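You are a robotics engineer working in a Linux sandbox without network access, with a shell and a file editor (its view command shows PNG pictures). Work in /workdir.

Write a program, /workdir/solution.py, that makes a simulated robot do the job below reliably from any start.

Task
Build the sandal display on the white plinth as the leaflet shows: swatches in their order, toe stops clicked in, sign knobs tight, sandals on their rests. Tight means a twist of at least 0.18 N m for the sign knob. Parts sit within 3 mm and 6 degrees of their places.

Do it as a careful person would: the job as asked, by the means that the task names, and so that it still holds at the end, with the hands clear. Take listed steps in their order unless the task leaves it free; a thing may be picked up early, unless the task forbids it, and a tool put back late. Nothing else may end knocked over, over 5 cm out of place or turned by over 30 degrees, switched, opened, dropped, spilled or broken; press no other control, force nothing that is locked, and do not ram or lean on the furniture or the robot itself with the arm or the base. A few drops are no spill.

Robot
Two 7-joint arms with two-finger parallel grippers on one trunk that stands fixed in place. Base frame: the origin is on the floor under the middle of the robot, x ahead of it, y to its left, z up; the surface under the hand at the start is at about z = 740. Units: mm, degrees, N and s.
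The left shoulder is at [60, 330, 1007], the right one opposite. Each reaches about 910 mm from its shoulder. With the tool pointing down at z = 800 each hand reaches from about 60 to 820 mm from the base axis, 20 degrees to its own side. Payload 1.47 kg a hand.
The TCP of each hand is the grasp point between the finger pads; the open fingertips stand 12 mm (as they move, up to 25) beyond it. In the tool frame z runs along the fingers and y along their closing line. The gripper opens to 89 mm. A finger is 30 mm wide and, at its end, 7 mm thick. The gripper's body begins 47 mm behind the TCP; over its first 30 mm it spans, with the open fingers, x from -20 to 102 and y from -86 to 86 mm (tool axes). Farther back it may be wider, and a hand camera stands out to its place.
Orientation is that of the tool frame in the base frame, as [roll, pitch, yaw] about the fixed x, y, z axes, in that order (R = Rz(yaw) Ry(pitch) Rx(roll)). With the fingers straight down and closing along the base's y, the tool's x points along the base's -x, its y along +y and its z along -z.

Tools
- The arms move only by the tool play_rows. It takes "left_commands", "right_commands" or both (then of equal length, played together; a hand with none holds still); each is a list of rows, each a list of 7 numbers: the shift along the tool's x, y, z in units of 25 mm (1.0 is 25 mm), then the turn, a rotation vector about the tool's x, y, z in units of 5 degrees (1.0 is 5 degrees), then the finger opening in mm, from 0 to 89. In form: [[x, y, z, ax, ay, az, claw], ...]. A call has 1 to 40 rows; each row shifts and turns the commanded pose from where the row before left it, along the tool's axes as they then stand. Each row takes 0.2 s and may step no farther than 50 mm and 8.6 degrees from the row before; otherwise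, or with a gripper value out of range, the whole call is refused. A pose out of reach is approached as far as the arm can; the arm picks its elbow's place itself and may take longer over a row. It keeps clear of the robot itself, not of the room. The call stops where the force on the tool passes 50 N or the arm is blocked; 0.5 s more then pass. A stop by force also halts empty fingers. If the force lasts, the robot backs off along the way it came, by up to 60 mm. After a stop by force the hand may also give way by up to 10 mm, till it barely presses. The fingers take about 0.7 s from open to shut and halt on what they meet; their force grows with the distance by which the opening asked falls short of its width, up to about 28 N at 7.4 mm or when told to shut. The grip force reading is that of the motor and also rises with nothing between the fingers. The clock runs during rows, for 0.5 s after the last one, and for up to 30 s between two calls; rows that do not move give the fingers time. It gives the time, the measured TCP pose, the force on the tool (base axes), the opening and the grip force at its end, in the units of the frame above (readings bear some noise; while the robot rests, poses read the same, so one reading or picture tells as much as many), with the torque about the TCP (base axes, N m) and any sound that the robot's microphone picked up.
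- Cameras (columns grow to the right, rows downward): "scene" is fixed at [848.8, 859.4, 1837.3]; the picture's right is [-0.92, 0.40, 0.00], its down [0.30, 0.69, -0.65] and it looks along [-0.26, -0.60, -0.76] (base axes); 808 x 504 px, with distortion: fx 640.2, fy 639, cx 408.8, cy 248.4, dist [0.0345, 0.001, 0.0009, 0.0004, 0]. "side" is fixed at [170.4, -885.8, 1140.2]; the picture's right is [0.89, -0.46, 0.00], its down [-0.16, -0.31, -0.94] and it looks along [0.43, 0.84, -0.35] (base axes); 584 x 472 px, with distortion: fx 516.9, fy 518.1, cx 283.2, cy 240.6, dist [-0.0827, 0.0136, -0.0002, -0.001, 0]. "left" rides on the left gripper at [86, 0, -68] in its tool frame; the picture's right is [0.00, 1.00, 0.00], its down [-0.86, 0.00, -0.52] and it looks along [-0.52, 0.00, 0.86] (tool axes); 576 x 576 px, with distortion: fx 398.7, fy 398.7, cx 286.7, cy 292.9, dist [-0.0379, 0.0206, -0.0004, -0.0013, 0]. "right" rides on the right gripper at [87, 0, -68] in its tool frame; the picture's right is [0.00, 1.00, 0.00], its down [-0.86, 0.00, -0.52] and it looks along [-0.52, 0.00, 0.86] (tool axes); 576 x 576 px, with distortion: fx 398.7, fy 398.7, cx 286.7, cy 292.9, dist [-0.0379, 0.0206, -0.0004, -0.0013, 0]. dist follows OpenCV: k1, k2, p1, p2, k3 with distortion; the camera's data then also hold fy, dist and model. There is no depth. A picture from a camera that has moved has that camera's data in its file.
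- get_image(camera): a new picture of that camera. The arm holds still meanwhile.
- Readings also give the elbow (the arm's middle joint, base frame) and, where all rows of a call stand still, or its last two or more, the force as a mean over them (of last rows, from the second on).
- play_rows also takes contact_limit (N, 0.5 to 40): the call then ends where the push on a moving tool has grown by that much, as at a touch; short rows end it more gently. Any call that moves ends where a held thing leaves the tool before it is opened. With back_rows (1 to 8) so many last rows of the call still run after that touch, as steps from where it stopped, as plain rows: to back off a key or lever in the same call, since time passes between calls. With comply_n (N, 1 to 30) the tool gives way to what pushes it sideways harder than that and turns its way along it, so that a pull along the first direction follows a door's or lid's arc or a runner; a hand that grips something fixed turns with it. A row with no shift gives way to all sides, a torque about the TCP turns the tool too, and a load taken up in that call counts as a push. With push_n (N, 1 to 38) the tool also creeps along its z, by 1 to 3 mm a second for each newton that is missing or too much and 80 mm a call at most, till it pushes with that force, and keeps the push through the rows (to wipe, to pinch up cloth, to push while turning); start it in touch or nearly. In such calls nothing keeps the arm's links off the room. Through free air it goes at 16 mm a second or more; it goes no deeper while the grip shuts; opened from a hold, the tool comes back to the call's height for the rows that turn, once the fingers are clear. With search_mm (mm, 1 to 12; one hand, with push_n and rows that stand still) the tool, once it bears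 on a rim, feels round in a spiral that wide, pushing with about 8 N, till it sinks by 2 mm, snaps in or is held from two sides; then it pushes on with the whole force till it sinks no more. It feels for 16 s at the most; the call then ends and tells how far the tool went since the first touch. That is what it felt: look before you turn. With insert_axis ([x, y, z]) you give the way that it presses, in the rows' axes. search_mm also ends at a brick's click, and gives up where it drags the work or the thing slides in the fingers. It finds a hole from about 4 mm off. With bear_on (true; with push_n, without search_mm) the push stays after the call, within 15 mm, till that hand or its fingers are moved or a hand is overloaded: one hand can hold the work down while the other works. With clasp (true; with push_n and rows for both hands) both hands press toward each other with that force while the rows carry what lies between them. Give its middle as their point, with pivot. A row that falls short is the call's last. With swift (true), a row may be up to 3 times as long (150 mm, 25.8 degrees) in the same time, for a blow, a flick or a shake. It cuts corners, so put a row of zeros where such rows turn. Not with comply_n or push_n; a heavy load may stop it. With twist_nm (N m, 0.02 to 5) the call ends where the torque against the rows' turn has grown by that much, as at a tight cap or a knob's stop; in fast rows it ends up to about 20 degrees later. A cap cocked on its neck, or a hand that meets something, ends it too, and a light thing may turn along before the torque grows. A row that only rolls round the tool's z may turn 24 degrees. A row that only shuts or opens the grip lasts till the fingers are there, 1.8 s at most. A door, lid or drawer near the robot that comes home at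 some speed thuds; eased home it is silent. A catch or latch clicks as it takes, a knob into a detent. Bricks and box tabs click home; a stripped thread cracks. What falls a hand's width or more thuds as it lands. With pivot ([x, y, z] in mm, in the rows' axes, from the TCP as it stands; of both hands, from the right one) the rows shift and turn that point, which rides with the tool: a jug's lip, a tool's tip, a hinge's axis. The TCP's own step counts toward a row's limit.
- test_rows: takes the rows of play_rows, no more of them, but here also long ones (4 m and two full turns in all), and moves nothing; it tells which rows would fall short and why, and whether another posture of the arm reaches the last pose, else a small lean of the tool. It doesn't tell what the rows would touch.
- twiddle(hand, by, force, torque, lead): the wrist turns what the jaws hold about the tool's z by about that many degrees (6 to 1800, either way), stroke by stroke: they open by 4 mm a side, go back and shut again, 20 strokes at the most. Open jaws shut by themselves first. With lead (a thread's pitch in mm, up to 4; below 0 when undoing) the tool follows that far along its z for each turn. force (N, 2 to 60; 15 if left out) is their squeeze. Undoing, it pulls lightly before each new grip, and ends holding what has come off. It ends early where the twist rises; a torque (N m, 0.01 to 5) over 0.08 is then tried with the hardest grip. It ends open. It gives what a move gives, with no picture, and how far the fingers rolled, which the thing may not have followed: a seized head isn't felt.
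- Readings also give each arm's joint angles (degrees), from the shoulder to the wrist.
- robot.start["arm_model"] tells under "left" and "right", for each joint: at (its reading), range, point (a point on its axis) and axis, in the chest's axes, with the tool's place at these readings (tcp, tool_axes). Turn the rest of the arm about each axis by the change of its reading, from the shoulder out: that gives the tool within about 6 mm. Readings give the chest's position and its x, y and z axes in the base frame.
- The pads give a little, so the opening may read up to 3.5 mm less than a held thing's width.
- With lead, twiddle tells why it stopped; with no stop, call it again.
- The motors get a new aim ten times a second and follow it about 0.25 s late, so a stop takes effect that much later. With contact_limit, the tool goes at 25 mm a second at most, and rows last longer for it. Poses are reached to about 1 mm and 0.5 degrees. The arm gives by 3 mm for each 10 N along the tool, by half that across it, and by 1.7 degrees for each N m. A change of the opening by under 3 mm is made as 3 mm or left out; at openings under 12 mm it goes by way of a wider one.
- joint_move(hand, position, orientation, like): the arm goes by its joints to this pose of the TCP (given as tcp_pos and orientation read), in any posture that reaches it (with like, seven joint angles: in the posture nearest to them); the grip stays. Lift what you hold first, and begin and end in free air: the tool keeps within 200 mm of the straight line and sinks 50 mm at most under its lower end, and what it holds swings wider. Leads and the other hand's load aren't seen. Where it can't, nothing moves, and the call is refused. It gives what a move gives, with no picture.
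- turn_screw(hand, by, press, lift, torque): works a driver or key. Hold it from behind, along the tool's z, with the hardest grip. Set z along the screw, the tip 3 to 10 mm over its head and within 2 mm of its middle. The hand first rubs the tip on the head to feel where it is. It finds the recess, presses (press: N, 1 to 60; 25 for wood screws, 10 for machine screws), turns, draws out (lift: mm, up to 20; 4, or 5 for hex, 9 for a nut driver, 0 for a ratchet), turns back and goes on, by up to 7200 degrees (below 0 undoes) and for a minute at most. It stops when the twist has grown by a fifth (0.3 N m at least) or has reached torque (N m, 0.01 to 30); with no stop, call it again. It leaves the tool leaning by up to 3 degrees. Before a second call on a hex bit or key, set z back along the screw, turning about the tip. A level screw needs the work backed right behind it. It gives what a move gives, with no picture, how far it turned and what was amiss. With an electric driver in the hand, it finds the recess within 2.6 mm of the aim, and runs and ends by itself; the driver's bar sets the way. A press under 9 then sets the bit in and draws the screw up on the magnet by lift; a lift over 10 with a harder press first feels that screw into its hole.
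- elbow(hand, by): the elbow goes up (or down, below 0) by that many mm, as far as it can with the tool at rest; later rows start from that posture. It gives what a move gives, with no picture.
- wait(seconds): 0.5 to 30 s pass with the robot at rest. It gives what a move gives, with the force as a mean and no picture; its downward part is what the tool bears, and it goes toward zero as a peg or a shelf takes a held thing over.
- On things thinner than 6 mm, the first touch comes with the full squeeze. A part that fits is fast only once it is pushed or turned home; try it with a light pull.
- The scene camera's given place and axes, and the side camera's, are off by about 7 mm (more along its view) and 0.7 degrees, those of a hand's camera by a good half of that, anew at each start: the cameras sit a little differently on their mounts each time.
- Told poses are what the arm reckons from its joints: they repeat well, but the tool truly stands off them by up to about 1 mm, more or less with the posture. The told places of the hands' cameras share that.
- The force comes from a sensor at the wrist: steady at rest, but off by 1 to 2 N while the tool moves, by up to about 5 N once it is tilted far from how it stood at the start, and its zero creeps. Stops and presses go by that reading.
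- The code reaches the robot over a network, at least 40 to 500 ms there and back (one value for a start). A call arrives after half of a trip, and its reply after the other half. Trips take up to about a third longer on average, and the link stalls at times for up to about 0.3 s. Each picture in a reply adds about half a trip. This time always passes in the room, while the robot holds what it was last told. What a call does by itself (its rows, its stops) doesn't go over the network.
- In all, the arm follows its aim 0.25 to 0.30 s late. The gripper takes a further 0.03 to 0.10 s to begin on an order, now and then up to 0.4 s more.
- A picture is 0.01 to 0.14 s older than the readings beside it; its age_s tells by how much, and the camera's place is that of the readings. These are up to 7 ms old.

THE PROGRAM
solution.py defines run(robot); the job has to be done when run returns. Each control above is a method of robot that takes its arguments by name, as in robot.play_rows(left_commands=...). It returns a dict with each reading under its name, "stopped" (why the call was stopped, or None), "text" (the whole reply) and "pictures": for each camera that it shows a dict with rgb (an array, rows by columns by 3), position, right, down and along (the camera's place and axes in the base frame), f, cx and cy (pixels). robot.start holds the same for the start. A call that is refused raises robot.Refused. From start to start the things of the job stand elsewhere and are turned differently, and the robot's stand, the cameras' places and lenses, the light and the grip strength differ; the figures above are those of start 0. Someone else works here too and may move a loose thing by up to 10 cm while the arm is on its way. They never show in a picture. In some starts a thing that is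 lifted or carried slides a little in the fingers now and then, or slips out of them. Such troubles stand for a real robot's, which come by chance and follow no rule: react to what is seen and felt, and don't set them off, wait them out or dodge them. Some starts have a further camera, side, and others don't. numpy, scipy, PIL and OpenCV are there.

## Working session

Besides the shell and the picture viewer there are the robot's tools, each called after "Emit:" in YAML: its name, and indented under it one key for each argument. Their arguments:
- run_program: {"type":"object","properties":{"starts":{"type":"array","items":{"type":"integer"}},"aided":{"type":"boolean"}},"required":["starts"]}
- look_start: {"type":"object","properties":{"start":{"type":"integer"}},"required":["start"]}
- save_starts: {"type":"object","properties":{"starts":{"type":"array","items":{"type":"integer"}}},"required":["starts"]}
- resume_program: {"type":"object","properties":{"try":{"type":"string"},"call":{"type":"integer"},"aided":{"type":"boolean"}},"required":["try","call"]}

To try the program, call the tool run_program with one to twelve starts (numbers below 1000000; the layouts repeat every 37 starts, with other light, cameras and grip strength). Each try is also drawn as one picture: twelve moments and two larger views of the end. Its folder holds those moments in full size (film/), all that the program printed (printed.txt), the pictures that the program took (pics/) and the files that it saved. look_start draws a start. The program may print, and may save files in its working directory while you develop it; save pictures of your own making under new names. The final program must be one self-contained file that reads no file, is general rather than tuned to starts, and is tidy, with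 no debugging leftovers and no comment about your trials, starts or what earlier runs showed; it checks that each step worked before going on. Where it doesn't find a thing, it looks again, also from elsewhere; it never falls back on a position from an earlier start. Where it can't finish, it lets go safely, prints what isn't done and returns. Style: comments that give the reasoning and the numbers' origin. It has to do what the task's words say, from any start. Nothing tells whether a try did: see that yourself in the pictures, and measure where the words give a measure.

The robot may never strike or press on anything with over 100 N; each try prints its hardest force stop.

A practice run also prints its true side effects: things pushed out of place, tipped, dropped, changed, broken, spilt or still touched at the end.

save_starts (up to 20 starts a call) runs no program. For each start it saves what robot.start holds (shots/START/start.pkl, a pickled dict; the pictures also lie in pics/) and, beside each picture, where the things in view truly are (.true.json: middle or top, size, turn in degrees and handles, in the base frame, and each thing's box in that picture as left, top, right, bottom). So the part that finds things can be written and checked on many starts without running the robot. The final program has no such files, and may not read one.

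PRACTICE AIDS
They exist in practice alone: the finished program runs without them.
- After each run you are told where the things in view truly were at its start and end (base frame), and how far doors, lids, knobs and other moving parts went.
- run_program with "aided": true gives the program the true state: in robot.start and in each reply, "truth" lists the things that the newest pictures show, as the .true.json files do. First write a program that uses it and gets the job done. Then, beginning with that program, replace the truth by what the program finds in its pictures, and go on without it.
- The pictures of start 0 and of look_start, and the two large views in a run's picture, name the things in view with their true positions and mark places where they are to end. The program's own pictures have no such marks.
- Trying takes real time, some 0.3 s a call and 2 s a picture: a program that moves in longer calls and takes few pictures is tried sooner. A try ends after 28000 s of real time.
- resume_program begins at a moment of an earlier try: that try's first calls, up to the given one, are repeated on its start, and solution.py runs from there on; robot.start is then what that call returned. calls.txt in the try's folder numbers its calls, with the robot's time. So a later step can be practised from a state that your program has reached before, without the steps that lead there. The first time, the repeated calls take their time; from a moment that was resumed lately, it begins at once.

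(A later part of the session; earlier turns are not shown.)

```bash
cd /workdir && cat src/a_*.py src/b_*.py
```

```text
import functools
import itertools

import cv2
import numpy as np
from scipy.optimize import linear_sum_assignment
from scipy.spatial import ConvexHull
from scipy.spatial.transform import Rotation

# ----------------------------------------------------------------------------------------------
# Geometry. Poses are 4x4 matrices in mm; most helpers also take stacks of them.
# ----------------------------------------------------------------------------------------------

X, Y, Z = np.eye(3)


def unit(v):
    v = np.asarray(v, float)
    return v / np.maximum(np.linalg.norm(v, axis=-1, keepdims=True), 1e-9)


def wrap(degrees):
    return (degrees + 180.0) % 360.0 - 180.0


def angle(a, b):
    return np.degrees(np.arccos(np.clip((unit(a) * unit(b)).sum(-1), -1, 1)))


def spin(vector):
    """Rotation matrix of a rotation vector in degrees."""
    return Rotation.from_rotvec(np.asarray(vector, float), degrees=True).as_matrix()


def spin_of(R):
    return Rotation.from_matrix(R).as_rotvec(degrees=True)


def pose(p=(0, 0, 0), R=np.eye(3)):
    p, R = np.asarray(p, float), np.asarray(R, float)
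    T = np.zeros(np.broadcast_shapes(p.shape[:-1], R.shape[:-2]) + (4, 4))
    T[..., :3, :3], T[..., :3, 3], T[..., 3, 3] = R, p, 1
    return T


def inverse(T):
    return np.linalg.inv(T)


def apply(T, points):
    return np.asarray(points, float) @ T[:3, :3].T + T[:3, 3]


def shifted(T, by):
    return pose(T[..., :3, 3] + by, T[..., :3, :3])


def turned(T, R, about):
    """T after the rotation R about a point, both given in the base frame."""
    return pose(about + R @ (T[:3, 3] - about), R @ T[:3, :3])


def swing(a, b):
    """Rotation vector of the shortest turn that takes direction a to direction b."""
    return unit(np.cross(a, b)) * np.asarray(angle(a, b))[..., None]


def yaw_of(T):
    return np.degrees(np.arctan2(T[..., 1, 0], T[..., 0, 0]))


def box(x, y, z, frame=np.eye(4)):
    """A list of one box, from its ranges in a frame. A box is 5 rows: middle, half sizes, axes."""
    limits = np.sort(np.array([x, y, z], float), axis=1)
    half = (limits[:, 1] - limits[:, 0]) / 2
    return np.array([[apply(frame, limits.mean(1)), half, *frame[:3, :3].T]])


def drum(radius, z):
    """Four boxes whose union is the octagon round an upright cylinder."""
    side = radius * np.tan(np.pi / 8)
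    return np.vstack([box((-radius, radius), (-side, side), z, pose(R=spin(Z * a)))
                      for a in (0, 45, 90, 135)])


def moved(boxes, T):
    """The boxes at pose T; a stack of n poses gives n lists."""
    out = boxes @ np.swapaxes(T[..., None, :3, :3], -1, -2)
    out[..., 0, :] += T[..., None, :3, 3]
    out[..., 1, :] = boxes[:, 1]
    return out


def grown(boxes, by):
    out = boxes.copy()
    out[..., 1, :] = np.maximum(out[..., 1, :] + by, 0.05)
    return out


def corners(boxes):
    signs = np.array([[x, y, z] for x in (-1, 1) for y in (-1, 1) for z in (-1, 1)])
    return boxes[:, None, 0] + (signs * boxes[:, None, 1]) @ boxes[:, 2:]


def box_gaps(a, b):
    """Gap between paired boxes by their 15 separating axes; below 0 they overlap."""
    R = a[:, 2:] @ np.swapaxes(b[:, 2:], 1, 2)
    t = np.einsum('nij,nj->ni', a[:, 2:], b[:, 0] - a[:, 0])
    size, ha, hb = np.abs(R), a[:, 1], b[:, 1]
    faces_a = np.abs(t) - ha - np.einsum('nij,nj->ni', size, hb)
    faces_b = np.abs(np.einsum('nij,ni->nj', R, t)) - hb - np.einsum('nij,ni->nj', size, ha)
    i, j = [1, 2, 0], [2, 0, 1]
    edges = (np.abs(t[:, j, None] * R[:, i] - t[:, i, None] * R[:, j])
             - ha[:, i, None] * size[:, j] - ha[:, j, None] * size[:, i]
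             - hb[:, None, i] * size[:, :, j] - hb[:, None, j] * size[:, :, i])
    sine = np.sqrt(np.maximum(1 - R * R, 1e-9))
    edges = np.where(sine > 0.05, edges / sine, -np.inf)
    return np.maximum(np.maximum(faces_a.max(1), faces_b.max(1)), edges.max((1, 2)))


def clearance(movers, obstacles, cap=25.0):
    """For each of n lists of boxes, its least gap to the obstacles, counted up to cap."""
    out = np.full(len(movers), float(cap))
    if not len(movers) or not len(obstacles):
        return out
    flat = movers.reshape(-1, 5, 3)
    span, reach = (np.einsum('ni,nij->nj', b[:, 1], np.abs(b[:, 2:])) for b in (flat, obstacles))
    near = np.ones((len(flat), len(obstacles)), bool)
    for k in range(3):
        near &= np.abs(flat[:, None, 0, k] - obstacles[:, 0, k]) < span[:, None, k] + reach[:, k] + cap
    i, j = np.nonzero(near)
    for at in range(0, len(i), 50000):
        part = slice(at, at + 50000)
        np.minimum.at(out, i[part] // movers.shape[1], box_gaps(flat[i[part]], obstacles[j[part]]))
    return out


def ray_lengths(origins, directions, boxes):
    """How many times its direction vector each ray runs till it meets a box (inf if never)."""
    if not len(boxes):
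        return np.full(len(directions), np.inf)
    axes = boxes[:, 2:].reshape(-1, 3).T
    start = (np.atleast_2d(origins) @ axes).reshape(-1, len(boxes), 3)
    start = start - np.einsum('kij,kj->ki', boxes[:, 2:], boxes[:, 0])
    step = (directions @ axes).reshape(-1, len(boxes), 3)
    step = np.where(np.abs(step) < 1e-9, 1e-9, step)
    middle, half = -start / step, boxes[:, 1] / np.abs(step)
    enter, leave = (middle - half).max(2), (middle + half).min(2)
    return np.where((enter < leave) & (leave > 0), np.maximum(enter, 0), np.inf).min(1)

# ----------------------------------------------------------------------------------------------
# Models of the kit. All sizes are the parts' own, measured in close-up pictures and by touch.
# A part's frame has its origin in the middle of its foot and z up, as it sits in the display.
# ----------------------------------------------------------------------------------------------


def ring(radius, z, at=(0, 0), count=24):
    a = np.arange(count) * 2 * np.pi / count
    return np.c_[at[0] + radius * np.cos(a), at[1] + radius * np.sin(a), np.full(count, z)]


def oblong(x, y, z, at=(0, 0)):
    """The corners, counter-clockwise, of a level rectangle with the half sizes x and y."""
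    return np.array([[at[0] + i * x, at[1] + j * y, z] for i, j in ((1, -1), (1, 1), (-1, 1), (-1, -1))])


def hull_planes(points):
    return np.unique(ConvexHull(points).equations.round(4), axis=0)


class Solid:
    """A body stretched over a stack of outlines, as edges with the faces to either side."""

    def __init__(self, outlines, colour=None):
        v = np.array(outlines, float)
        after = np.roll(v, -1, axis=1)
        side = unit(np.cross(after[1:] - v[:-1], v[1:] - after[:-1]))
        caps = [np.tile(unit(np.cross(v[k], after[k]).sum(0)) * sign, (1, v.shape[1], 1))
                for k, sign in ((0, -1), (-1, 1))]
        faces = np.vstack([caps[0], side, caps[1]])
        groups = ((v, v[:-1]), (after, v[1:]), (faces[:-1], side), (faces[1:], np.roll(side, 1, axis=1)))
        self.start, self.end, self.face_a, self.face_b = (np.vstack(g).reshape(-1, 3) for g in groups)
        self.sharp = angle(self.face_a, self.face_b) > 50
        self.colour, self.hole = colour, False
        self.planes = hull_planes(v.reshape(-1, 3))            # what lies behind these is hidden


class Band(Solid):
    """A strap: an arch between two outlines. It is open, so its rims count as outlines on its face."""

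    def __init__(self, first, second, colour):
        super().__init__([first, second], colour)
        count = len(first)
        near, far = slice(0, count), slice(count, 2 * count)
        self.face_a[near], self.face_b[far] = self.face_b[near], self.face_a[far]
        self.start[far], self.end[far] = self.end[far].copy(), self.start[far].copy()
        for name in ('start', 'end', 'face_a', 'face_b', 'sharp'):
            setattr(self, name, np.delete(getattr(self, name), [count - 1, 2 * count - 1], axis=0))


class Mark:
    """An outline on a face, counter-clockwise as seen from outside: a hole's rim, for one."""

    def __init__(self, outline, colour=None):
        self.start = np.array(outline, float)
        self.end = np.roll(self.start, -1, axis=0)
        self.face_a = self.face_b = np.tile(unit(np.cross(self.start, self.end).sum(0)), (len(self.start), 1))
        self.sharp = np.ones(len(self.start), bool)
        self.colour, self.hole, self.planes = colour, colour is None, None


def turned_solid(profile, colour):
    return Solid([ring(radius, z) for radius, z in profile], colour)


def block(x, y, z, colour=None, at=(0, 0)):
    return Solid([oblong(x, y, z[0], at), oblong(x, y, z[1], at)], colour)


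class Shape:
    """What the cameras match (points along the edges) and what the planner avoids (boxes).

    Parts that come in pairs share one shape, which tells that either may stand in for the other."""

    def __init__(self, pieces, boxes, spacing=2.5):
        self.pieces, self.boxes = pieces, boxes
        rows = []
        for index, piece in enumerate(pieces):
            for a, b, *faces, sharp in zip(piece.start, piece.end, piece.face_a, piece.face_b, piece.sharp):
                count = max(1, round(np.linalg.norm(b - a) / spacing))
                rows += [[*(a + (b - a) * (k + 0.5) / count), *((b - a) / count), *faces[0], *faces[1],
                          sharp, piece.hole, index] for k in range(count)]
        rows = np.array(rows)
        self.points, self.steps, self.face_a, self.face_b = np.split(rows[:, :12], 4, axis=1)
        self.sharp, self.hole, self.piece = rows[:, 12] > 0, rows[:, 13] > 0, rows[:, 14].astype(int)
        self.mark = self.sharp & (self.face_a == self.face_b).all(1)
        self.vertices = np.vstack([piece.start for piece in pieces])
        self.middle = (self.vertices.min(0) + self.vertices.max(0)) / 2
        self.size = np.ptp(self.vertices, axis=0)


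# The kit's frame lies in the middle of the plinth's top, x away from the robot, y to its left.
BOARD_Z, TABLE_Z = -16.0, -25.0
BOARD_X, BOARD_Y = (-169.0, 189.0), (-439.0, 439.0)
WELLS = [(59.0 - 46 * k, 122.4) for k in range(5)]            # from far to near
RECESS = (-132.0, -114.3)
POST_Y, POLE_X, POLE_Y = 50.0, 138.5, 118.0
RACK_Y, PEG_Y = 410.0, 325.0
SEAT_DEPTH = 8.0                                              # of the wells and the recess


TABLE_TOP = box((-197, 560), (-900, 472), (-55, TABLE_Z))


def plinth_shape():
    pieces = [block(155, 145, (BOARD_Z, 0), 'white'), Mark(oblong(12.4, 25.4, 0, RECESS))]
    pieces += [Mark(ring(13.4, 0, well)) for well in WELLS]
    for side in (1, -1):
        pieces += [Mark(oblong(8.3, 8.3, 22.5, (0, side * POST_Y))),
                   Mark(oblong(6.3, 6.3, 27, (POLE_X, side * POLE_Y)))]
    return Shape(pieces, box((-155, 155), (-145, 145), (-40, 0)), spacing=4)


def fixture_boxes():
    """Table, board, plinth with its sockets, and the racks and stands that the parts come in."""
    boxes = [box((-600, 900), (-1200, 1200), (-100, TABLE_Z)), box(BOARD_X, BOARD_Y, (-40, BOARD_Z)),
             box((-155, 155), (-145, 145), (-40, 0)),
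             box((143.5, 151), (240, 369), (-40, -2)), box((166, 173.5), (240, 369), (-40, -2)),
             box((-157, -133), (378, 436), (-40, -2))]
    for side in (1, -1):
        for x, y, half, top in ((0, POST_Y, 12, 22.5), (POLE_X, POLE_Y, 10, 27),
                                (-9.5, PEG_Y, 14, -4), (-9.5, PEG_Y, 4.5, 12)):
            boxes.append(box((x - half, x + half), (side * y - half, side * y + half), (-40, top)))
        boxes.append(box((-59, 99), (side * RACK_Y - 16, side * RACK_Y + 16), (-40, 6)))
    return np.vstack(boxes)


def floor_height(x, y):
    """Height of table, board or plinth at places in the kit's frame."""
    on_board = (x > BOARD_X[0]) & (x < BOARD_X[1]) & (y > BOARD_Y[0]) & (y < BOARD_Y[1])
    return np.select([(np.abs(x) < 155) & (np.abs(y) < 145), on_board], [0.0, BOARD_Z], TABLE_Z)


def swatch_shape(colour):
    """A drum with a chamfered foot and a domed top."""
    profile = [(11.5, 0), (12.85, 1.3), (12.85, 19.5), (11.7, 22.2), (8.85, 23.2), (3.2, 23.9)]
    return Shape([turned_solid(profile, colour)], drum(13, (0, 24)), spacing=1.5)


def holder_shape():
    return Shape([block(11.8, 24.8, (0, 26), 'black'), Mark(oblong(1.3, 22.5, 26))],
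                 box((-12, 12), (-25, 25), (0, 26)))


def ticket_shape():
    return Shape([block(1, 22, (0, 42), 'yellow')], box((-1, 1), (-22, 22), (0, 42)))


def post_shape(height):
    return Shape([block(8, 8, (0, height)), block(4.5, 4.5, (height, height + 18))],
                 np.vstack([box((-8, 8), (-8, 8), (0, height)), box((-4.5, 4.5), (-4.5, 4.5), (height, height + 18))]))


@functools.cache
def pole_shape():
    rod = Solid([ring(2.5, z, count=12) for z in (134, 205)])
    return Shape([block(6, 6, (0, 134)), rod],
                 np.vstack([box((-6, 6), (-6, 6), (0, 134)), box((-2.5, 2.5), (-2.5, 2.5), (134, 205))]), spacing=4)


REST_SLOPE, REST_KINK = 10.4, -115.0


def rest_top(x):
    """Height of a rest's top over the foot of its boss: a slope that ends in a level toe."""
    return 26.0 + np.maximum(x, REST_KINK) * np.tan(np.radians(REST_SLOPE))


TOE_HOLE = np.array([-127.0, 0.0, rest_top(-127.0)])


@functools.cache
def rest_shape():
    def on_top(outline, by=0.0):
        return np.c_[outline[:, :2], rest_top(outline[:, 0]) + by]

    corner = ring(22, 0, count=20)
    outline = np.vstack([corner[:6] + (78.2, 5, 0), (REST_KINK, 27, 0), corner[5:11] + (-118.4, 5, 0),
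                         corner[10:16] + (-118.4, -5, 0), (REST_KINK, -27, 0),
                         corner[[15, 16, 17, 18, 19, 0]] + (78.2, -5, 0)])
    plate = Solid([on_top(outline, -8.2), on_top(outline)], 'brown')
    plate.planes = hull_planes(plate.start[plate.start[:, 0] >= REST_KINK])
    pieces = [plate, block(15.5, 15.5, (0, 15), 'brown'),
              Mark(on_top(oblong(5, 5, 0))), Mark(on_top(ring(3.1, 0, TOE_HOLE, 12)))]
    boxes = [box((-118, 102), (-27, 27), (-8, 0), pose((0, 0, rest_top(0)), spin(Y * -REST_SLOPE))),
             box((-140, -112), (-27, 27), (TOE_HOLE[2] - 8, TOE_HOLE[2])), box((-15.5, 15.5), (-15.5, 15.5), (0, 20))]
    return Shape(pieces, np.vstack(boxes), spacing=4)


STOP_HEIGHT = 22.0


@functools.cache
def stop_shape():
    """The origin is at the shoulder, which comes to lie on the rest; the pin points down.

    Brass mirrors what is near it, so its edges are matched without regard to colour."""
    profile = [(6.4, 0), (6.4, 19.5), (5.9, 20.9), (5, 21.8), (3.9, STOP_HEIGHT)]
    return Shape([turned_solid(profile, None), turned_solid([(2.2, -8.5), (2.9, -6), (2.9, 0)], None)],
                 np.vstack([drum(6.4, (0, STOP_HEIGHT)), box((-3, 3), (-3, 3), (-8.5, 0))]), spacing=1.5)


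def sign_shape():
    holes = [Mark(ring(3.5, 56, (0, side * POLE_Y), 12)) for side in (1, -1)]
    holes += [Mark(ring(3.5, 0, (0, side * POLE_Y), 12)[::-1]) for side in (1, -1)]
    return Shape([block(7, 132, (0, 56), 'teal')] + holes, box((-7, 7), (-132, 132), (0, 56)), spacing=5)


@functools.cache
def knob_shape():
    pieces = [turned_solid([(13.3, 6), (13.3, 19.4), (12.7, 20)], 'black'), turned_solid([(7.5, 0), (7.5, 6)], 'black'),
              Mark(ring(3.1, 20, count=12)), Mark(ring(3.1, 0, count=12)[::-1])]
    return Shape(pieces, np.vstack([drum(13.4, (6, 20)), drum(7.5, (0, 6))]), spacing=2)


# The left sandal's insole, counter-clockwise from the toe's tip, and its height along x.
INSOLE = np.array([(-113, -9), (-110, -17.5), (-102.5, -25.5), (-91.5, -31), (-77, -34.5), (-61, -36.5), (-44, -35.5),
                   (-31, -32.5), (-16, -27), (-1, -22), (17, -20.5), (34, -22), (54, -25), (90, -24.5), (101, -19),
                   (108.5, -11.5), (112, -0.5), (108.5, 12), (99.5, 18.5), (87, 23), (49, 27), (14, 30.5), (-1, 32),
                   (-21, 35), (-41, 36.5), (-61, 35), (-77, 31), (-92, 23.5), (-103, 14.5), (-111, 2)])
INSOLE_HEIGHT = ((-112, -60, 20, 112), (11, 8, 13.4, 16))
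# The edges of its two straps: x at the inner foot, x at the outer foot, y of both feet, height.
STRAPS = np.array([[(-74.4, -69.5, -37.1, 35.4, 34.2), (-42.9, -37.5, -37, 35.8, 40.4)],
                   [(-25.8, -23.6, -23.5, 33.3, 46.7), (10.5, 13, -23.7, 33.2, 51)]])


def sandal_waist(side):
    """Behind the straps the sole's edges run parallel, 51 mm apart and 5 degrees askew."""
    return pose((33, 1.8 * side, 0), spin(Z * -4.6 * side))


def sandal_shape(side):
    """The sandal of the left rest (side 1) or its mirror image for the right one (side -1)."""
    def mirrored(outline):
        return (outline * (1, side, 1))[::side]

    def arch(x_in, x_out, y_in, y_out, height):
        a = np.radians(np.linspace(0, 180, 15))
        across = (1 + np.sign(np.cos(a)) * np.abs(np.cos(a)) ** 0.83) / 2
        return mirrored(np.c_[x_in + (x_out - x_in) * across, y_in + (y_out - y_in) * across,
                              14 + (height - 14) * np.abs(np.sin(a)) ** 0.83])

    pieces = [Mark(mirrored(np.c_[INSOLE, np.interp(INSOLE[:, 0], *INSOLE_HEIGHT)]), 'tan')]
    pieces += [Band(arch(*front), arch(*back), 'white') for front, back in STRAPS]
    boxes = [box(x, np.multiply(y, side), z) for x, y, z in (
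        ((-115, -92), (-33, 25), (0, 11)), ((-92, -20), (-39, 39), (0, 11)), ((-20, 14), (-29, 36), (0, 14)),
        ((56, 115), (-27, 28), (0, 16)), ((-74, -37), (-37, 36), (11, 40)), ((-26, 13), (-24, 33), (11, 51)))]
    return Shape(pieces, np.vstack(boxes + [box((-23, 23), (-26, 26), (0, 15), sandal_waist(side))]), spacing=4)


# The swatches' colours as the leaflet prints them.
PRINTED = dict(blue=(48, 58, 84), red=(120, 54, 46), green=(64, 79, 47), black=(40, 37, 33), yellow=(136, 105, 48))


def on_leaflet(across, up):
    """Points of the leaflet's face, from shares of its 424 x 302 mm; it leans back by 29.5 degrees."""
    across, up = np.broadcast_arrays(across, up)
    return np.c_[302 * up * np.sin(np.radians(29.5)), 424 * (0.5 - across), 302 * up * np.cos(np.radians(29.5))]


def leaflet_shape():
    """Its edge, the dark plan "from above" and some of the frames round its steps."""
    pieces = [Mark(on_leaflet((left, right, right, left), (low, low, high, high))) for left, right, low, high in (
        (0.7095, 0.865, 0.0335, 0.2665), (0, 1, 0, 1), (0.023, 0.215, 0.027, 0.9), (0.407, 0.6, 0.321, 0.9),
        (0.6, 0.978, 0.027, 0.321), (0.023, 0.791, 0.611, 0.9))]
    for piece in pieces[1:]:
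        piece.hole = False
    return Shape(pieces, box((0, 150), (-212, 212), (0, 302), pose(R=spin(Y * 29.5))), spacing=8)
```

```bash
cd /workdir && cat src/c_*.py src/d_*.py
```

```text
# ----------------------------------------------------------------------------------------------
# Seeing. A part is placed by pulling its model's edges onto the edges in one or more pictures.
# ----------------------------------------------------------------------------------------------


class Seat:
    """What is learnt about one hand: its arm's offset, its camera's true seat and colour cast."""

    def __init__(self):
        self.offset, self.mount, self.white = np.zeros(3), np.eye(4), np.ones(3, np.float32)


class View:
    """One picture of a hand camera, with the camera's pose and the part that the fingers hide."""

    def __init__(self, picture, told_tool, opening, seat):
        axes = np.array([picture[key] for key in ('right', 'down', 'along')], float).T
        self.told = pose(picture['position'], Rotation.from_matrix(axes).as_matrix())
        self.told_tool, self.opening, self.seat = told_tool, opening, seat
        self.focal = np.array([picture['f'], picture.get('fy', picture['f'])])
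        self.centre = np.array([picture['cx'], picture['cy']])
        self.dist = np.array(picture.get('dist', np.zeros(5)), float)
        self.rgb = cv2.GaussianBlur(np.ascontiguousarray(picture['rgb']), (0, 0), 0.7)
        self.others = np.zeros((0, 5, 3))      # the other arm, where it may be in the way
        self.update()

    def update(self):
        self.tool = shifted(self.told_tool, self.seat.offset)
        self.camera = shifted(self.told, self.seat.offset) @ self.seat.mount
        self.eye = self.camera[:3, 3]
        self.maps, self.news = {}, None
        self.open = np.ones(self.rgb.shape[:2], np.uint8)
        palm = box((-24, 24), (-53, 53), (-56, -46))
        for points in corners(moved(grown(np.vstack([finger_boxes(self.opening), palm]), 1.0), self.tool)):
            if self.local(points)[:, 2].min() > 15:
                cv2.fillConvexPoly(self.open, cv2.convexHull(self.project(points).round().astype(np.int32)), 0)

    def local(self, points):
        return (points - self.eye) @ self.camera[:3, :3]

    def project(self, points):
        q = self.local(np.asarray(points, float))
        xy = np.clip(q[..., :2] / np.maximum(q[..., 2:], 1.0), -3, 3)
        x, y = xy[..., 0], xy[..., 1]
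        k1, k2, p1, p2, k3 = self.dist
        r = np.minimum(x * x + y * y, 1.5)         # the lens model holds only inside the picture
        scale = 1 + r * (k1 + r * (k2 + r * k3))
        return self.centre + self.focal * np.stack([x * scale + 2 * p1 * x * y + p2 * (r + 2 * x * x),
                                                    y * scale + 2 * p2 * x * y + p1 * (r + 2 * y * y)], -1)

    def rays(self, pixels):
        lens = np.array([[self.focal[0], 0, self.centre[0]], [0, self.focal[1], self.centre[1]], [0, 0, 1]])
        flat = cv2.undistortPoints(np.asarray(pixels, float).reshape(-1, 1, 2), lens, self.dist)[:, 0]
        return unit(np.c_[flat, np.ones(len(flat))] @ self.camera[:3, :3].T)

    def sample(self, image, pixels):
        return cv2.remap(image, pixels.astype(np.float32), None, cv2.INTER_LINEAR, borderMode=cv2.BORDER_REPLICATE)

    def shows(self, points, obstacles=()):
        """Which points lie in the picture, hidden neither by the fingers nor by the boxes."""
        pixels = self.project(points)
        ok = (self.local(points)[:, 2] > 30) & ((pixels > 4) & (pixels < np.array(self.open.shape[::-1]) - 5)).all(1)
        ok[ok] = self.open[pixels[ok, 1].astype(int), pixels[ok, 0].astype(int)] > 0
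        for boxes in (obstacles, self.others):
            if len(boxes) and ok.any():
                ok[ok] = ray_lengths(self.eye, points[ok] - self.eye, boxes) > 1
        return ok

    def discount(self, things, boxes, table, leaflet):
        """From now on, edges count little off the table, on the leaflet, and where known things
        (pairs of shape and pose) or the boxes account for them."""
        rays = self.rays(np.stack(np.meshgrid(*(np.arange(2, size, 4) for size in self.open.shape[::-1])), -1))
        on_table = ray_lengths(self.eye, rays, table) < ray_lengths(self.eye, rays, leaflet)
        on_table = on_table.reshape(len(self.open[2::4]), -1).astype(np.float32)
        self.news = 0.25 + 0.75 * cv2.resize(cv2.erode(on_table, np.ones((3, 3))), self.open.shape[::-1])
        ends = corners(boxes)[:, [(a, a | bit) for a in range(8) for bit in (1, 2, 4) if not a & bit]].reshape(-1, 2, 3)
        points = np.vstack([np.linspace(a, b, int(np.linalg.norm(b - a) / 2) + 2) for a, b in ends])
        pixels = [self.project(points[self.shows(points, grown(boxes, -1.5))])]
        pixels += [visible_edges(shape, T, self, ())[2] for shape, T in things]
        for u, v in np.vstack(pixels).round().astype(int):
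            cv2.circle(self.news, (u, v), 3, 0.25, -1)

    def picture(self):
        if 'picture' not in self.maps:
            self.maps['picture'] = self.rgb.astype(np.float32)
        return self.maps['picture']

    def colour(self, name):
        """For each pixel, from 0 to 1, how well it goes with one of the kit's colours."""
        if name not in self.maps:
            if len(self.maps) > 3:
                self.maps.clear()              # they take 1.3 MB each and are quickly made anew
            self.maps[name] = colour_map(self.picture() / self.seat.white, name)
        return self.maps[name]


def ramp(value, zero, one):
    return np.clip((value - zero) / (one - zero), 0, 1).astype(np.float32)


def colour_map(rgb, name):
    """The kit's colours lie well apart in u = log(r/g) and w = log(g/b), whatever the exposure.

    The board is at (0.13, 0.26), the racks at (0.23, 0.32), table and plinth at (0, 0)."""
    r, g, b = np.moveaxis(np.log(rgb + 6), 2, 0)
    u, w = r - g, g - b
    if name in ('black', 'white'):
        small = cv2.medianBlur(cv2.resize(g, None, fx=0.125, fy=0.125, interpolation=cv2.INTER_AREA), 3)
        bright = cv2.resize(cv2.blur(cv2.dilate(small, np.ones((17, 17))), (9, 9)), g.shape[::-1])
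        if name == 'white':
            return ramp(np.abs(u + w), 0.3, 0.14) * ramp(np.abs(u), 0.16, 0.08) * ramp(g - bright, -1.2, -0.8)
        tint = 0.22 * ramp(g - bright, -1.0, -2.0)           # dark faces take on the board's colour
        return (ramp(g - bright, -0.3, -0.65) * ramp(np.abs(u + w) - 1.5 * tint, 0.3, 0.16)
                * ramp(np.abs(u) - tint, 0.2, 0.1))
    return {'blue': lambda: ramp(w, -0.13, -0.26) * ramp(u, 0.0, -0.12),
            'teal': lambda: ramp(u, -0.12, -0.28) * ramp(np.abs(w), 0.32, 0.2),
            'green': lambda: ramp(u, 0.0, -0.12) * ramp(w, 0.18, 0.3),
            'red': lambda: ramp(u - w, 0.18, 0.36),
            'yellow': lambda: ramp(w - 2.2 * u, -0.05, 0.2) * ramp(w, 0.42, 0.65) * ramp(u, -0.02, 0.06),
            'brass': lambda: ramp(w - 1.7 * u, 0.05, 0.3) * ramp(w, 0.42, 0.7) * ramp(u, -0.02, 0.06),
            'tan': lambda: ramp(u, 0.27, 0.37) * ramp(w - u, -0.02, 0.1) * ramp(w - 2 * u, 0.15, 0.0),
            'brown': lambda: ramp(u - 0.5 * w, 0.09, 0.15) * ramp(w - u, 0.18, 0.06) * ramp(u - w, 0.36, 0.22),
            }[name]()


def visible_edges(shape, T, view, obstacles):
    """The model's edge points that a view shows, with their pixels and outward normals."""
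    eye = apply(inverse(T), view.eye)
    sight = eye - shape.points
    front_a, front_b = ((face * sight).sum(1) > 0 for face in (shape.face_a, shape.face_b))
    outline = front_a ^ front_b
    # A crease is told from the outline only where neither of its faces is seen at a graze.
    square_on = np.minimum((shape.face_a * unit(sight)).sum(1), (shape.face_b * unit(sight)).sum(1)) > 0.15
    index = np.nonzero(outline | (square_on & shape.sharp))[0]
    for k, piece in enumerate(shape.pieces):
        if piece.planes is not None and len(shape.pieces) > 1:
            depth = shape.points[index] @ piece.planes[:, :3].T + piece.planes[:, 3] + 0.2
            rate = sight[index] @ piece.planes[:, :3].T + 1e-9
            enter = np.where(rate < 0, -depth / rate, 0).max(1)
            leave = np.where(rate > 0, -depth / rate, 1).min(1)
            index = index[(enter >= leave) | (shape.piece[index] == k)]
    index = index[view.shows(apply(T, shape.points[index]), obstacles)]
    points, steps = apply(T, shape.points[index]), shape.steps[index] @ T[:3, :3].T
    pixels = view.project(points)
    along = view.project(points + steps / 2) - view.project(points - steps / 2)
    normals = unit(along[:, ::-1] * (1, -1))
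    outward = np.where(shape.mark[index, None], np.cross(shape.steps, shape.face_a)[index],
                       (shape.face_a + shape.face_b)[index])
    flip = ((view.project(points + unit(outward) @ T[:3, :3].T) - pixels) * normals).sum(1) < 0
    normals[flip] *= -1
    return index, points, pixels, normals, np.linalg.norm(along, axis=1), (outline | shape.mark)[index]


class Match:
    """For each visible edge point of a model, the likeliest edge in the picture within reach."""

    def __init__(self, shape, T, view, obstacles, reach):
        index, self.points, self.pixels, self.normals, length, outline = visible_edges(shape, T, view, obstacles)
        self.index, self.length = index, length * np.where(outline, 1.0, 0.4)
        if not len(index):
            self.offset = self.strength = np.zeros(0)
            self.slope = np.zeros((0, 3))
            return
        span = int(np.ceil(reach)) + 1
        steps = np.arange(-span - 4, span + 5)
        line = self.pixels[:, None] + steps[:, None] * self.normals[:, None]
        beside = self.normals[:, None, ::-1] * (1.3, -1.3)
        rgb = sum(view.sample(view.picture(), line + k * beside) for k in (-1, 0, 1)) / 3

        def at(values, by):
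            return values[:, 4 + by:values.shape[1] - 4 + by]

        step = at(rgb, 1) - at(rgb, -1)
        rise = np.linalg.norm(step, axis=2)
        # Contrast relative to the brightness there; the 25 keeps grain in the dark from counting.
        contrast = rise / (np.linalg.norm(at(rgb, 2) + at(rgb, -2), axis=2) / 2 + 25)
        score = contrast ** 2 / (contrast ** 2 + 0.07 ** 2)
        score[shape.hole[index]] *= step[shape.hole[index]].sum(2) > 0         # holes are darker inside
        for k, piece in enumerate(shape.pieces):
            mine = shape.piece[index] == k
            if piece.colour and mine.any():
                member = view.sample(view.colour(piece.colour), line[mine])
                inside, outside = ((at(member, 2 * s) + at(member, 4 * s)) / 2 for s in (-1, 1))
                score[mine] *= (0.1 + 0.9 * inside) * np.where(outline[mine, None], 1 - 0.7 * outside,
                                                               0.1 + 0.9 * outside)
        if view.news is not None:
            score *= at(view.sample(view.news, line), 0)
        before, here, after = rise[:, :-2], rise[:, 1:-1], rise[:, 2:]
        score = score[:, 1:-1] * (here >= before) * (here > after)
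        place = steps[5:-5] + 0.5 * (before - after) / np.minimum(before + after - 2 * here, -1e-6)
        best = np.arange(len(index)), (score * np.exp(-(steps[5:-5] / (reach + 1)) ** 2)).argmax(1)
        self.strength = score[best]
        self.offset = np.where(self.strength > 0, place[best], 0)
        # How many pixels the edge moves along its normal for each mm that the point moves.
        q, scaled = view.local(self.points), self.normals * view.focal
        slope = np.c_[scaled, -(scaled * q[:, :2]).sum(1) / q[:, 2]] / q[:, 2:]
        self.slope = slope @ view.camera[:3, :3].T

    def weights(self):
        """Neighbouring points err alike, so a view counts as 30 independent ones at most."""
        return self.strength * self.length / max(self.length.sum() / 30, 6.0)

    def by_motion(self, about):
        """Pixels per mm of shift and per degree of turn about a point, in the base frame."""
        return np.c_[self.slope, np.radians(np.cross(self.points - about, self.slope))]

    def support(self, only=slice(None), width=1.2):
        """The length, in pixels, of the model's edges that the picture bears out."""
        return (self.length * self.strength * np.exp(-0.5 * (self.offset / width) ** 2))[only].sum()


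def robust_step(J, offsets, weights, prior, drift, scale):
    """Least squares that disregard stray matches, with a prior that pulls drift back to zero."""
    step = np.zeros(J.shape[1])
    for width in (2 * scale, scale, scale):
        w = weights / (1 + ((offsets - J @ step) / width) ** 2) ** 2
        step = np.linalg.solve(J.T @ (J * w[:, None]) + np.diag(prior), J.T @ (w * offsets) - prior * drift)
    return step


# How far a first guess may be off: mm along and degrees about x, y and z.
ON_SURFACE = np.array([20, 20, 0.02, 0.02, 0.02, 20])
ANY_POSE = np.array([20, 20, 10, 20, 20, 20])
STANDING = np.array([1.2, 1.2, 0.4, 1, 1, 2])              # of a part that has been seen before
IN_A_HAND = np.array([1.5, 1.5, 1.5, 2, 2, 2])


def fit(shape, T, views, obstacles, doubt=ANY_POSE, reaches=(12, 8, 5, 3, 2, 2), axes=np.eye(3)):
    """The pose near T that suits the views, the share of its edges found, and their length."""
    drift, frame = np.zeros(6), np.kron(np.eye(2), axes)
    obstacles = [between(view.eye, apply(T, shape.middle), shape.size.max(), obstacles) for view in views]
    for reach in reaches:
        about = apply(T, shape.middle)
        matches = [Match(shape, T, view, boxes, reach) for view, boxes in zip(views, obstacles)]
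        step = robust_step(np.vstack([m.by_motion(about) for m in matches]) @ frame,
                           np.hstack([m.offset for m in matches]), np.hstack([m.weights() for m in matches]),
                           1.0 / np.square(doubt), drift, 0.6 + reach / 3)
        drift += step
        step = frame @ step
        T = shifted(turned(T, spin(step[3:]), about), step[:3])
    matches = [Match(shape, T, view, boxes, 2) for view, boxes in zip(views, obstacles)]
    length = sum(m.length.sum() for m in matches)
    return T, sum(m.support() for m in matches) / (length + 20), length


def between(eye, point, size, boxes):
    """Those of the boxes that may hide something of this size at the point."""
    if not len(boxes):
        return boxes
    z = unit(point - eye)
    x = unit(np.cross(z, X if abs(z[0]) < 0.9 else Y))
    half = size / 2 + 20
    beam = box((-half, half), (-half, half), (0, np.linalg.norm(point - eye) + half),
               pose(eye, np.c_[x, np.cross(z, x), z]))
    return grown(boxes[box_gaps(np.repeat(beam, len(boxes), 0), boxes) < 0], -0.8)


def find_plinth(plinth, views, height):
    """Coarse pose of the plinth: a pale rectangle with a rim of warm-coloured board round it.

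    Floor and table can pass for that, so the wells and sockets must be seen in it as well."""
    guesses, cell = [], 3.0
    u, v = np.meshgrid(np.arange(100, 1000, cell), np.arange(-500, 500, cell), indexing='ij')
    for yaw in range(-12, 13, 3):
        frame = pose((0, 0, height), spin(Z * yaw))
        points = apply(frame, np.c_[u.ravel(), v.ravel(), np.zeros(u.size)])
        total, seen = np.zeros(u.shape), np.zeros(u.shape)
        for view in views:
            rgb = view.sample(view.picture(), view.project(points).reshape(*u.shape, 2)) + 6
            shown = view.shows(points).reshape(u.shape)
            total += np.log(rgb[..., 0] / rgb[..., 2]) * shown
            seen += shown

        def band(x, y, at=(0, 0)):
            size = (int(y / cell) | 1, int(x / cell) | 1)
            sums = [np.roll(cv2.blur(a, size), [-round(s / cell) for s in at], (0, 1)) for a in (total, seen)]
            return np.where(sums[1] > 0.3, sums[0] / (sums[1] + 1e-6), np.nan)

        inside = band(300, 280)
        rims = [band(9, 280, (s * 163, 0)) for s in (1, -1)] + [band(300, 9, (0, s * 153)) for s in (1, -1)]
        contrast = np.nan_to_num(np.array(rims) - inside)
        score = (contrast.mean(0) + contrast.min(0)) / 2
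        for _ in range(3):
            i, j = np.unravel_index(score.argmax(), score.shape)
            guesses.append((score[i, j], frame @ pose((u[i, j], v[i, j], 0))))
            score[np.hypot(u - u[i, j], v - v[i, j]) < 60] = 0
    tried = []
    for _, guess in sorted(guesses, key=lambda entry: -entry[0]):
        if len(tried) < 5 and all(np.linalg.norm((guess - T)[:3, 3]) > 40 for T in tried):
            tried.append(guess)
            for view in views:
                T = fit(plinth, guess, [view], (), (20, 20, 10, 1, 1, 5), (20, 12, 8, 5, 3, 2))[0]
                match = Match(plinth, T, view, (), 2)
                holes = plinth.hole[match.index]
                if match.support(only=holes) > max(150, 0.35 * match.length[holes].sum()):
                    return pose((*T[:2, 3], height), spin(Z * yaw_of(T)))
    return None


def calibrate(plinth, kit, views, obstacles, height_known):
    """Fit the plinth's pose and the seats of the cameras that took the views, all together.

    Returns the pose and, for each view, the share of the plinth's edges that was found."""
    seats = list({id(view.seat): view.seat for view in views}.values())
    # The plinth lies level. As stated, a camera's seat is off by some 4 mm and 0.4 degrees and
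    # an arm by about 1 mm. Turning hands tell all of these apart, except for the height.
    free = 0.01 if height_known else 1.0
    doubt = np.array([30, 30, 10 * free, 0.05, 0.05, 5] + [6, 6, 6, 0.6, 0.6, 0.6, 1, 1, free] * len(seats))
    drift = np.zeros(len(doubt))
    for reach in (5, 3, 2, 2) if height_known else (22, 16, 12, 8, 5, 3, 2):
        matches = [Match(plinth, kit, view, grown(moved(obstacles, kit), -0.8), reach) for view in views]
        rows = []
        for view, match in zip(views, matches):
            J, at = np.zeros((len(match.offset), len(doubt))), 6 + 9 * seats.index(view.seat)
            J[:, :6] = match.by_motion(kit[:3, 3])
            J[:, at:at + 6] = -match.by_motion(view.eye) @ np.kron(np.eye(2), view.camera[:3, :3])
            J[:, at + 6:at + 9] = -match.slope
            rows.append(J)
        step = robust_step(np.vstack(rows), np.hstack([m.offset for m in matches]),
                           np.hstack([m.weights() for m in matches]), 1.0 / doubt ** 2, drift, 0.8 + reach / 3)
        drift += step
        kit = pose(kit[:3, 3] + step[:3], spin(step[3:6]) @ kit[:3, :3])
        for seat, change in zip(seats, step[6:].reshape(-1, 9)):
            seat.mount = seat.mount @ pose(change[:3], spin(change[3:6]))
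            seat.offset = seat.offset + change[6:]
        for view in views:
            view.update()
    return kit, [m.support() / (m.length.sum() + 20) for m in matches]


def white_of(views, kit):
    """A camera's colour cast, from the plinth's white top."""
    grid = np.mgrid[-100:101:10, -90:91:10, 0:1].reshape(3, -1).T
    points = apply(kit, grid)
    rgb = np.vstack([view.sample(view.picture(), view.project(points)[None])[0, view.shows(points)] for view in views])
    rgb = rgb[rgb.max(1) <= max(245, np.percentile(rgb.max(1), 20))]          # clipped pixels have no cast
    return np.median(rgb / rgb[:, 1:2], axis=0).astype(np.float32)

# ----------------------------------------------------------------------------------------------
# The robot's body, as boxes in the tool frame (z along the fingers, x toward the hand camera).
# ----------------------------------------------------------------------------------------------

DOWN = np.diag([1.0, -1.0, -1.0])
CAMERA = pose((86.5, 0, -68), np.array([[0, 1, 0], [-0.855, 0, -0.518], [-0.518, 0, 0.855]]).T)
UPPER_ARM, FOREARM = 297.7, 351.2            # from the joint positions in robot.start['arm_model']
WRIST_BACK, WRIST_OFFSET = 247.0, 76.0

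# The stated outline of the hand, grown by 3 to 5 mm: palm, motor housing, plug, camera, wrist.
HAND_BOXES = np.vstack([box((-30, 30), (-53, 53), (-90, -45)), box((-41, 41), (-53, 53), (-150, -90)),
                        box((-61, -30), (-20, 20), (-126, -79)), box((68, 111), (-26, 26), (-110, -58)),
                        box((30, 105), (-22, 22), (-165, -95)), box((-46, 46), (-46, 46), (-300, -150))])


def fingertip(opening):
    """How far the fingertips stand beyond the TCP; they swing outward as the fingers shut."""
    return np.interp(opening, (0, 12, 26, 40, 60, 89), (24.5, 25.4, 25.3, 24.4, 21.2, 12.5))


def finger_boxes(opening, other=None):
    """Per finger: the thin end of the pad, its thick part, and two boxes round the links.

    With another opening, the boxes cover the fingers' whole way between the two."""
    narrow, wide = sorted((opening, opening if other is None else other))
    tip, inner, gap = max(fingertip(narrow), fingertip(wide)), narrow / 2, wide / 2
    knuckle = np.interp(wide, (0, 26, 55, 89), (52, 62, 73, 84)) + 2
    parts = (((-15, 15), (inner, gap + 7), (tip - 13, tip)), ((-15, 15), (inner, gap + 13.5), (tip - 46, tip - 13)),
             ((-11, 11), (inner, gap + 31), (tip - 58, tip - 38)), ((-11, 11), (0, knuckle), (-90, tip - 54)))
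    return np.vstack([box(x, np.multiply(y, side), z) for side in (1, -1) for x, y, z in parts])


def hand_boxes(opening, other=None):
    return np.vstack([HAND_BOXES, finger_boxes(opening, other)])


def backed(tool, mm):
    """The tool drawn back along its fingers."""
    return shifted(tool, -mm * tool[..., :3, 2])


def tool_axes(heading, lean=0.0, roll=0.0):
    """Fingers down with the camera toward heading; lean swings the fingers toward the camera."""
    heading, lean, roll = (np.asarray(a, float)[..., None] for a in np.broadcast_arrays(heading, lean, roll))
    return spin(Z * heading) @ spin(Y * -lean) @ spin(X * roll) @ DOWN


def heading_and_tilt(R):
    """A tool orientation as a heading about the vertical followed by one tilt (a rotation vector)."""
    tilt = swing(-Z, R[..., :3, 2])
    return yaw_of(spin(-tilt) @ R[..., :3, :3]), tilt


class Posture:
    """Where an arm would be, elbow up, for a stack of tool poses.

    The arm picks its own elbow, so this only ranks poses; test_rows has the last word."""

    def __init__(self, shoulder, tools):
        x, z = tools[:, :3, 0], tools[:, :3, 2]
        flange = tools[:, :3, 3] - WRIST_BACK * z
        out = unit((flange - shoulder) * (1, 1, 0))
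        left = np.cross(Z, out)
        forearm = unit(out - 0.6 * Z)
        for _ in range(2):
            hinge = np.cross(forearm, z)
            hinge = hinge * np.sign((hinge * left).sum(1, keepdims=True) + 1e-9) + 0.3 * left
            offset = unit(np.cross(z, hinge))
            self.hinge = np.cross(offset, z)
            self.wrist = flange - WRIST_OFFSET * offset
            self.stretch = np.linalg.norm(self.wrist - shoulder, axis=1)
            line = unit(self.wrist - shoulder)
            up = unit(Z - line * line[:, 2:])
            along = (UPPER_ARM ** 2 - FOREARM ** 2 + self.stretch ** 2) / (2 * self.stretch)
            rise = np.sqrt(np.maximum(UPPER_ARM ** 2 - along ** 2, 0))
            self.elbow = shoulder + line * along[:, None] + up * rise[:, None]
            forearm = unit(self.wrist - self.elbow - up * 77.5)      # its axis passes over the elbow
        self.bend = angle(forearm, z) * np.sign((np.cross(forearm, z) * left).sum(1))
        self.span = np.linalg.norm((self.wrist - shoulder)[:, :2], axis=1)
        self.roll = np.degrees(np.arctan2(-(np.cross(offset, x) * z).sum(1), (offset * x).sum(1)))

    def strain(self):
        """0 for an easy pose, about 1 at the edge of what the arm can do, inf beyond it."""
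        strain = (ramp(self.stretch, 600, 645) + ramp(self.span, 260, 170) + ramp(np.abs(self.roll), 140, 180)
                  + ramp(self.bend, 115, 150) + 0.4 * ramp(np.abs(self.bend), 20, 0))
        return np.where((self.stretch > 644) | (self.span < 150), np.inf, strain)

    def boxes(self):
        return forearm_boxes(self.elbow, self.wrist, self.hinge)


class Chain:
    """An arm's seven joints, as robot.start describes them."""

    def __init__(self, model, chest):
        self.zero, self.points = np.array(model['at']), apply(chest, model['point'])
        self.axes = np.array(model['axis']) @ chest[:3, :3].T
        self.tool = chest @ pose(model['tcp'], Rotation.from_matrix(np.transpose(model['tool_axes'])).as_matrix())

    def at(self, angles):
        """The joints' points and axes, and the tool's pose."""
        turns = pose(self.points, spin(self.axes * (angles - self.zero)[:, None])) @ pose(-self.points)
        motions = np.array(list(itertools.accumulate(turns, np.matmul)))
        points, axes = (np.einsum('nij,nj->ni', motions[:, :3, :3], v) for v in (self.points, self.axes))
        return points + motions[:, :3, 3], axes, motions[-1] @ self.tool

    def forearms(self, angles, rows):
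        """The forearm's box now and after each row. The arm follows rows with the least motion of its joints."""
        points, axes, tool = self.at(angles)
        goal, joints = tool, [(points[3], points[5], axes[5])]
        for row in np.array(rows):
            for _ in range(2):
                goal = goal @ pose(12.5 * row[:3], spin(2.5 * row[3:6]))
                # A turn counts as the way of a point 200 mm off; the damping is for a stretched arm.
                miss = np.r_[(goal - tool)[:3, 3], 200 * np.radians(spin_of(goal[:3, :3] @ tool[:3, :3].T))]
                rates = np.c_[np.cross(axes, tool[:3, 3] - points), 200 * axes]
                angles = angles + np.degrees(rates @ np.linalg.solve(rates.T @ rates + 25 * np.eye(6), miss))
                points, axes, tool = self.at(angles)
            joints.append((points[3], points[5], axes[5]))
        return forearm_boxes(*np.swapaxes(joints, 0, 1))


def forearm_boxes(elbows, wrists, hinges):
    """The forearm is 44 mm in radius, and wider along the wrist's hinge, which it holds from one side."""
    return limb_boxes(elbows, wrists, (78, 44), hinges)


def limb_boxes(a, b, half, across=None):
    """One box for each pair of joints a, b, round the link between them, with two half widths."""
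    z = unit(b - a)
    x = unit(np.cross(z, Z + 1e-3 * X if across is None else np.cross(across, z)))
    half = np.c_[np.tile(half, (len(a), 1)), np.linalg.norm(b - a, axis=1) / 2 + 0.8 * half[1]]
    return np.stack([(a + b) / 2, half, x, np.cross(z, x), z], axis=1)
```

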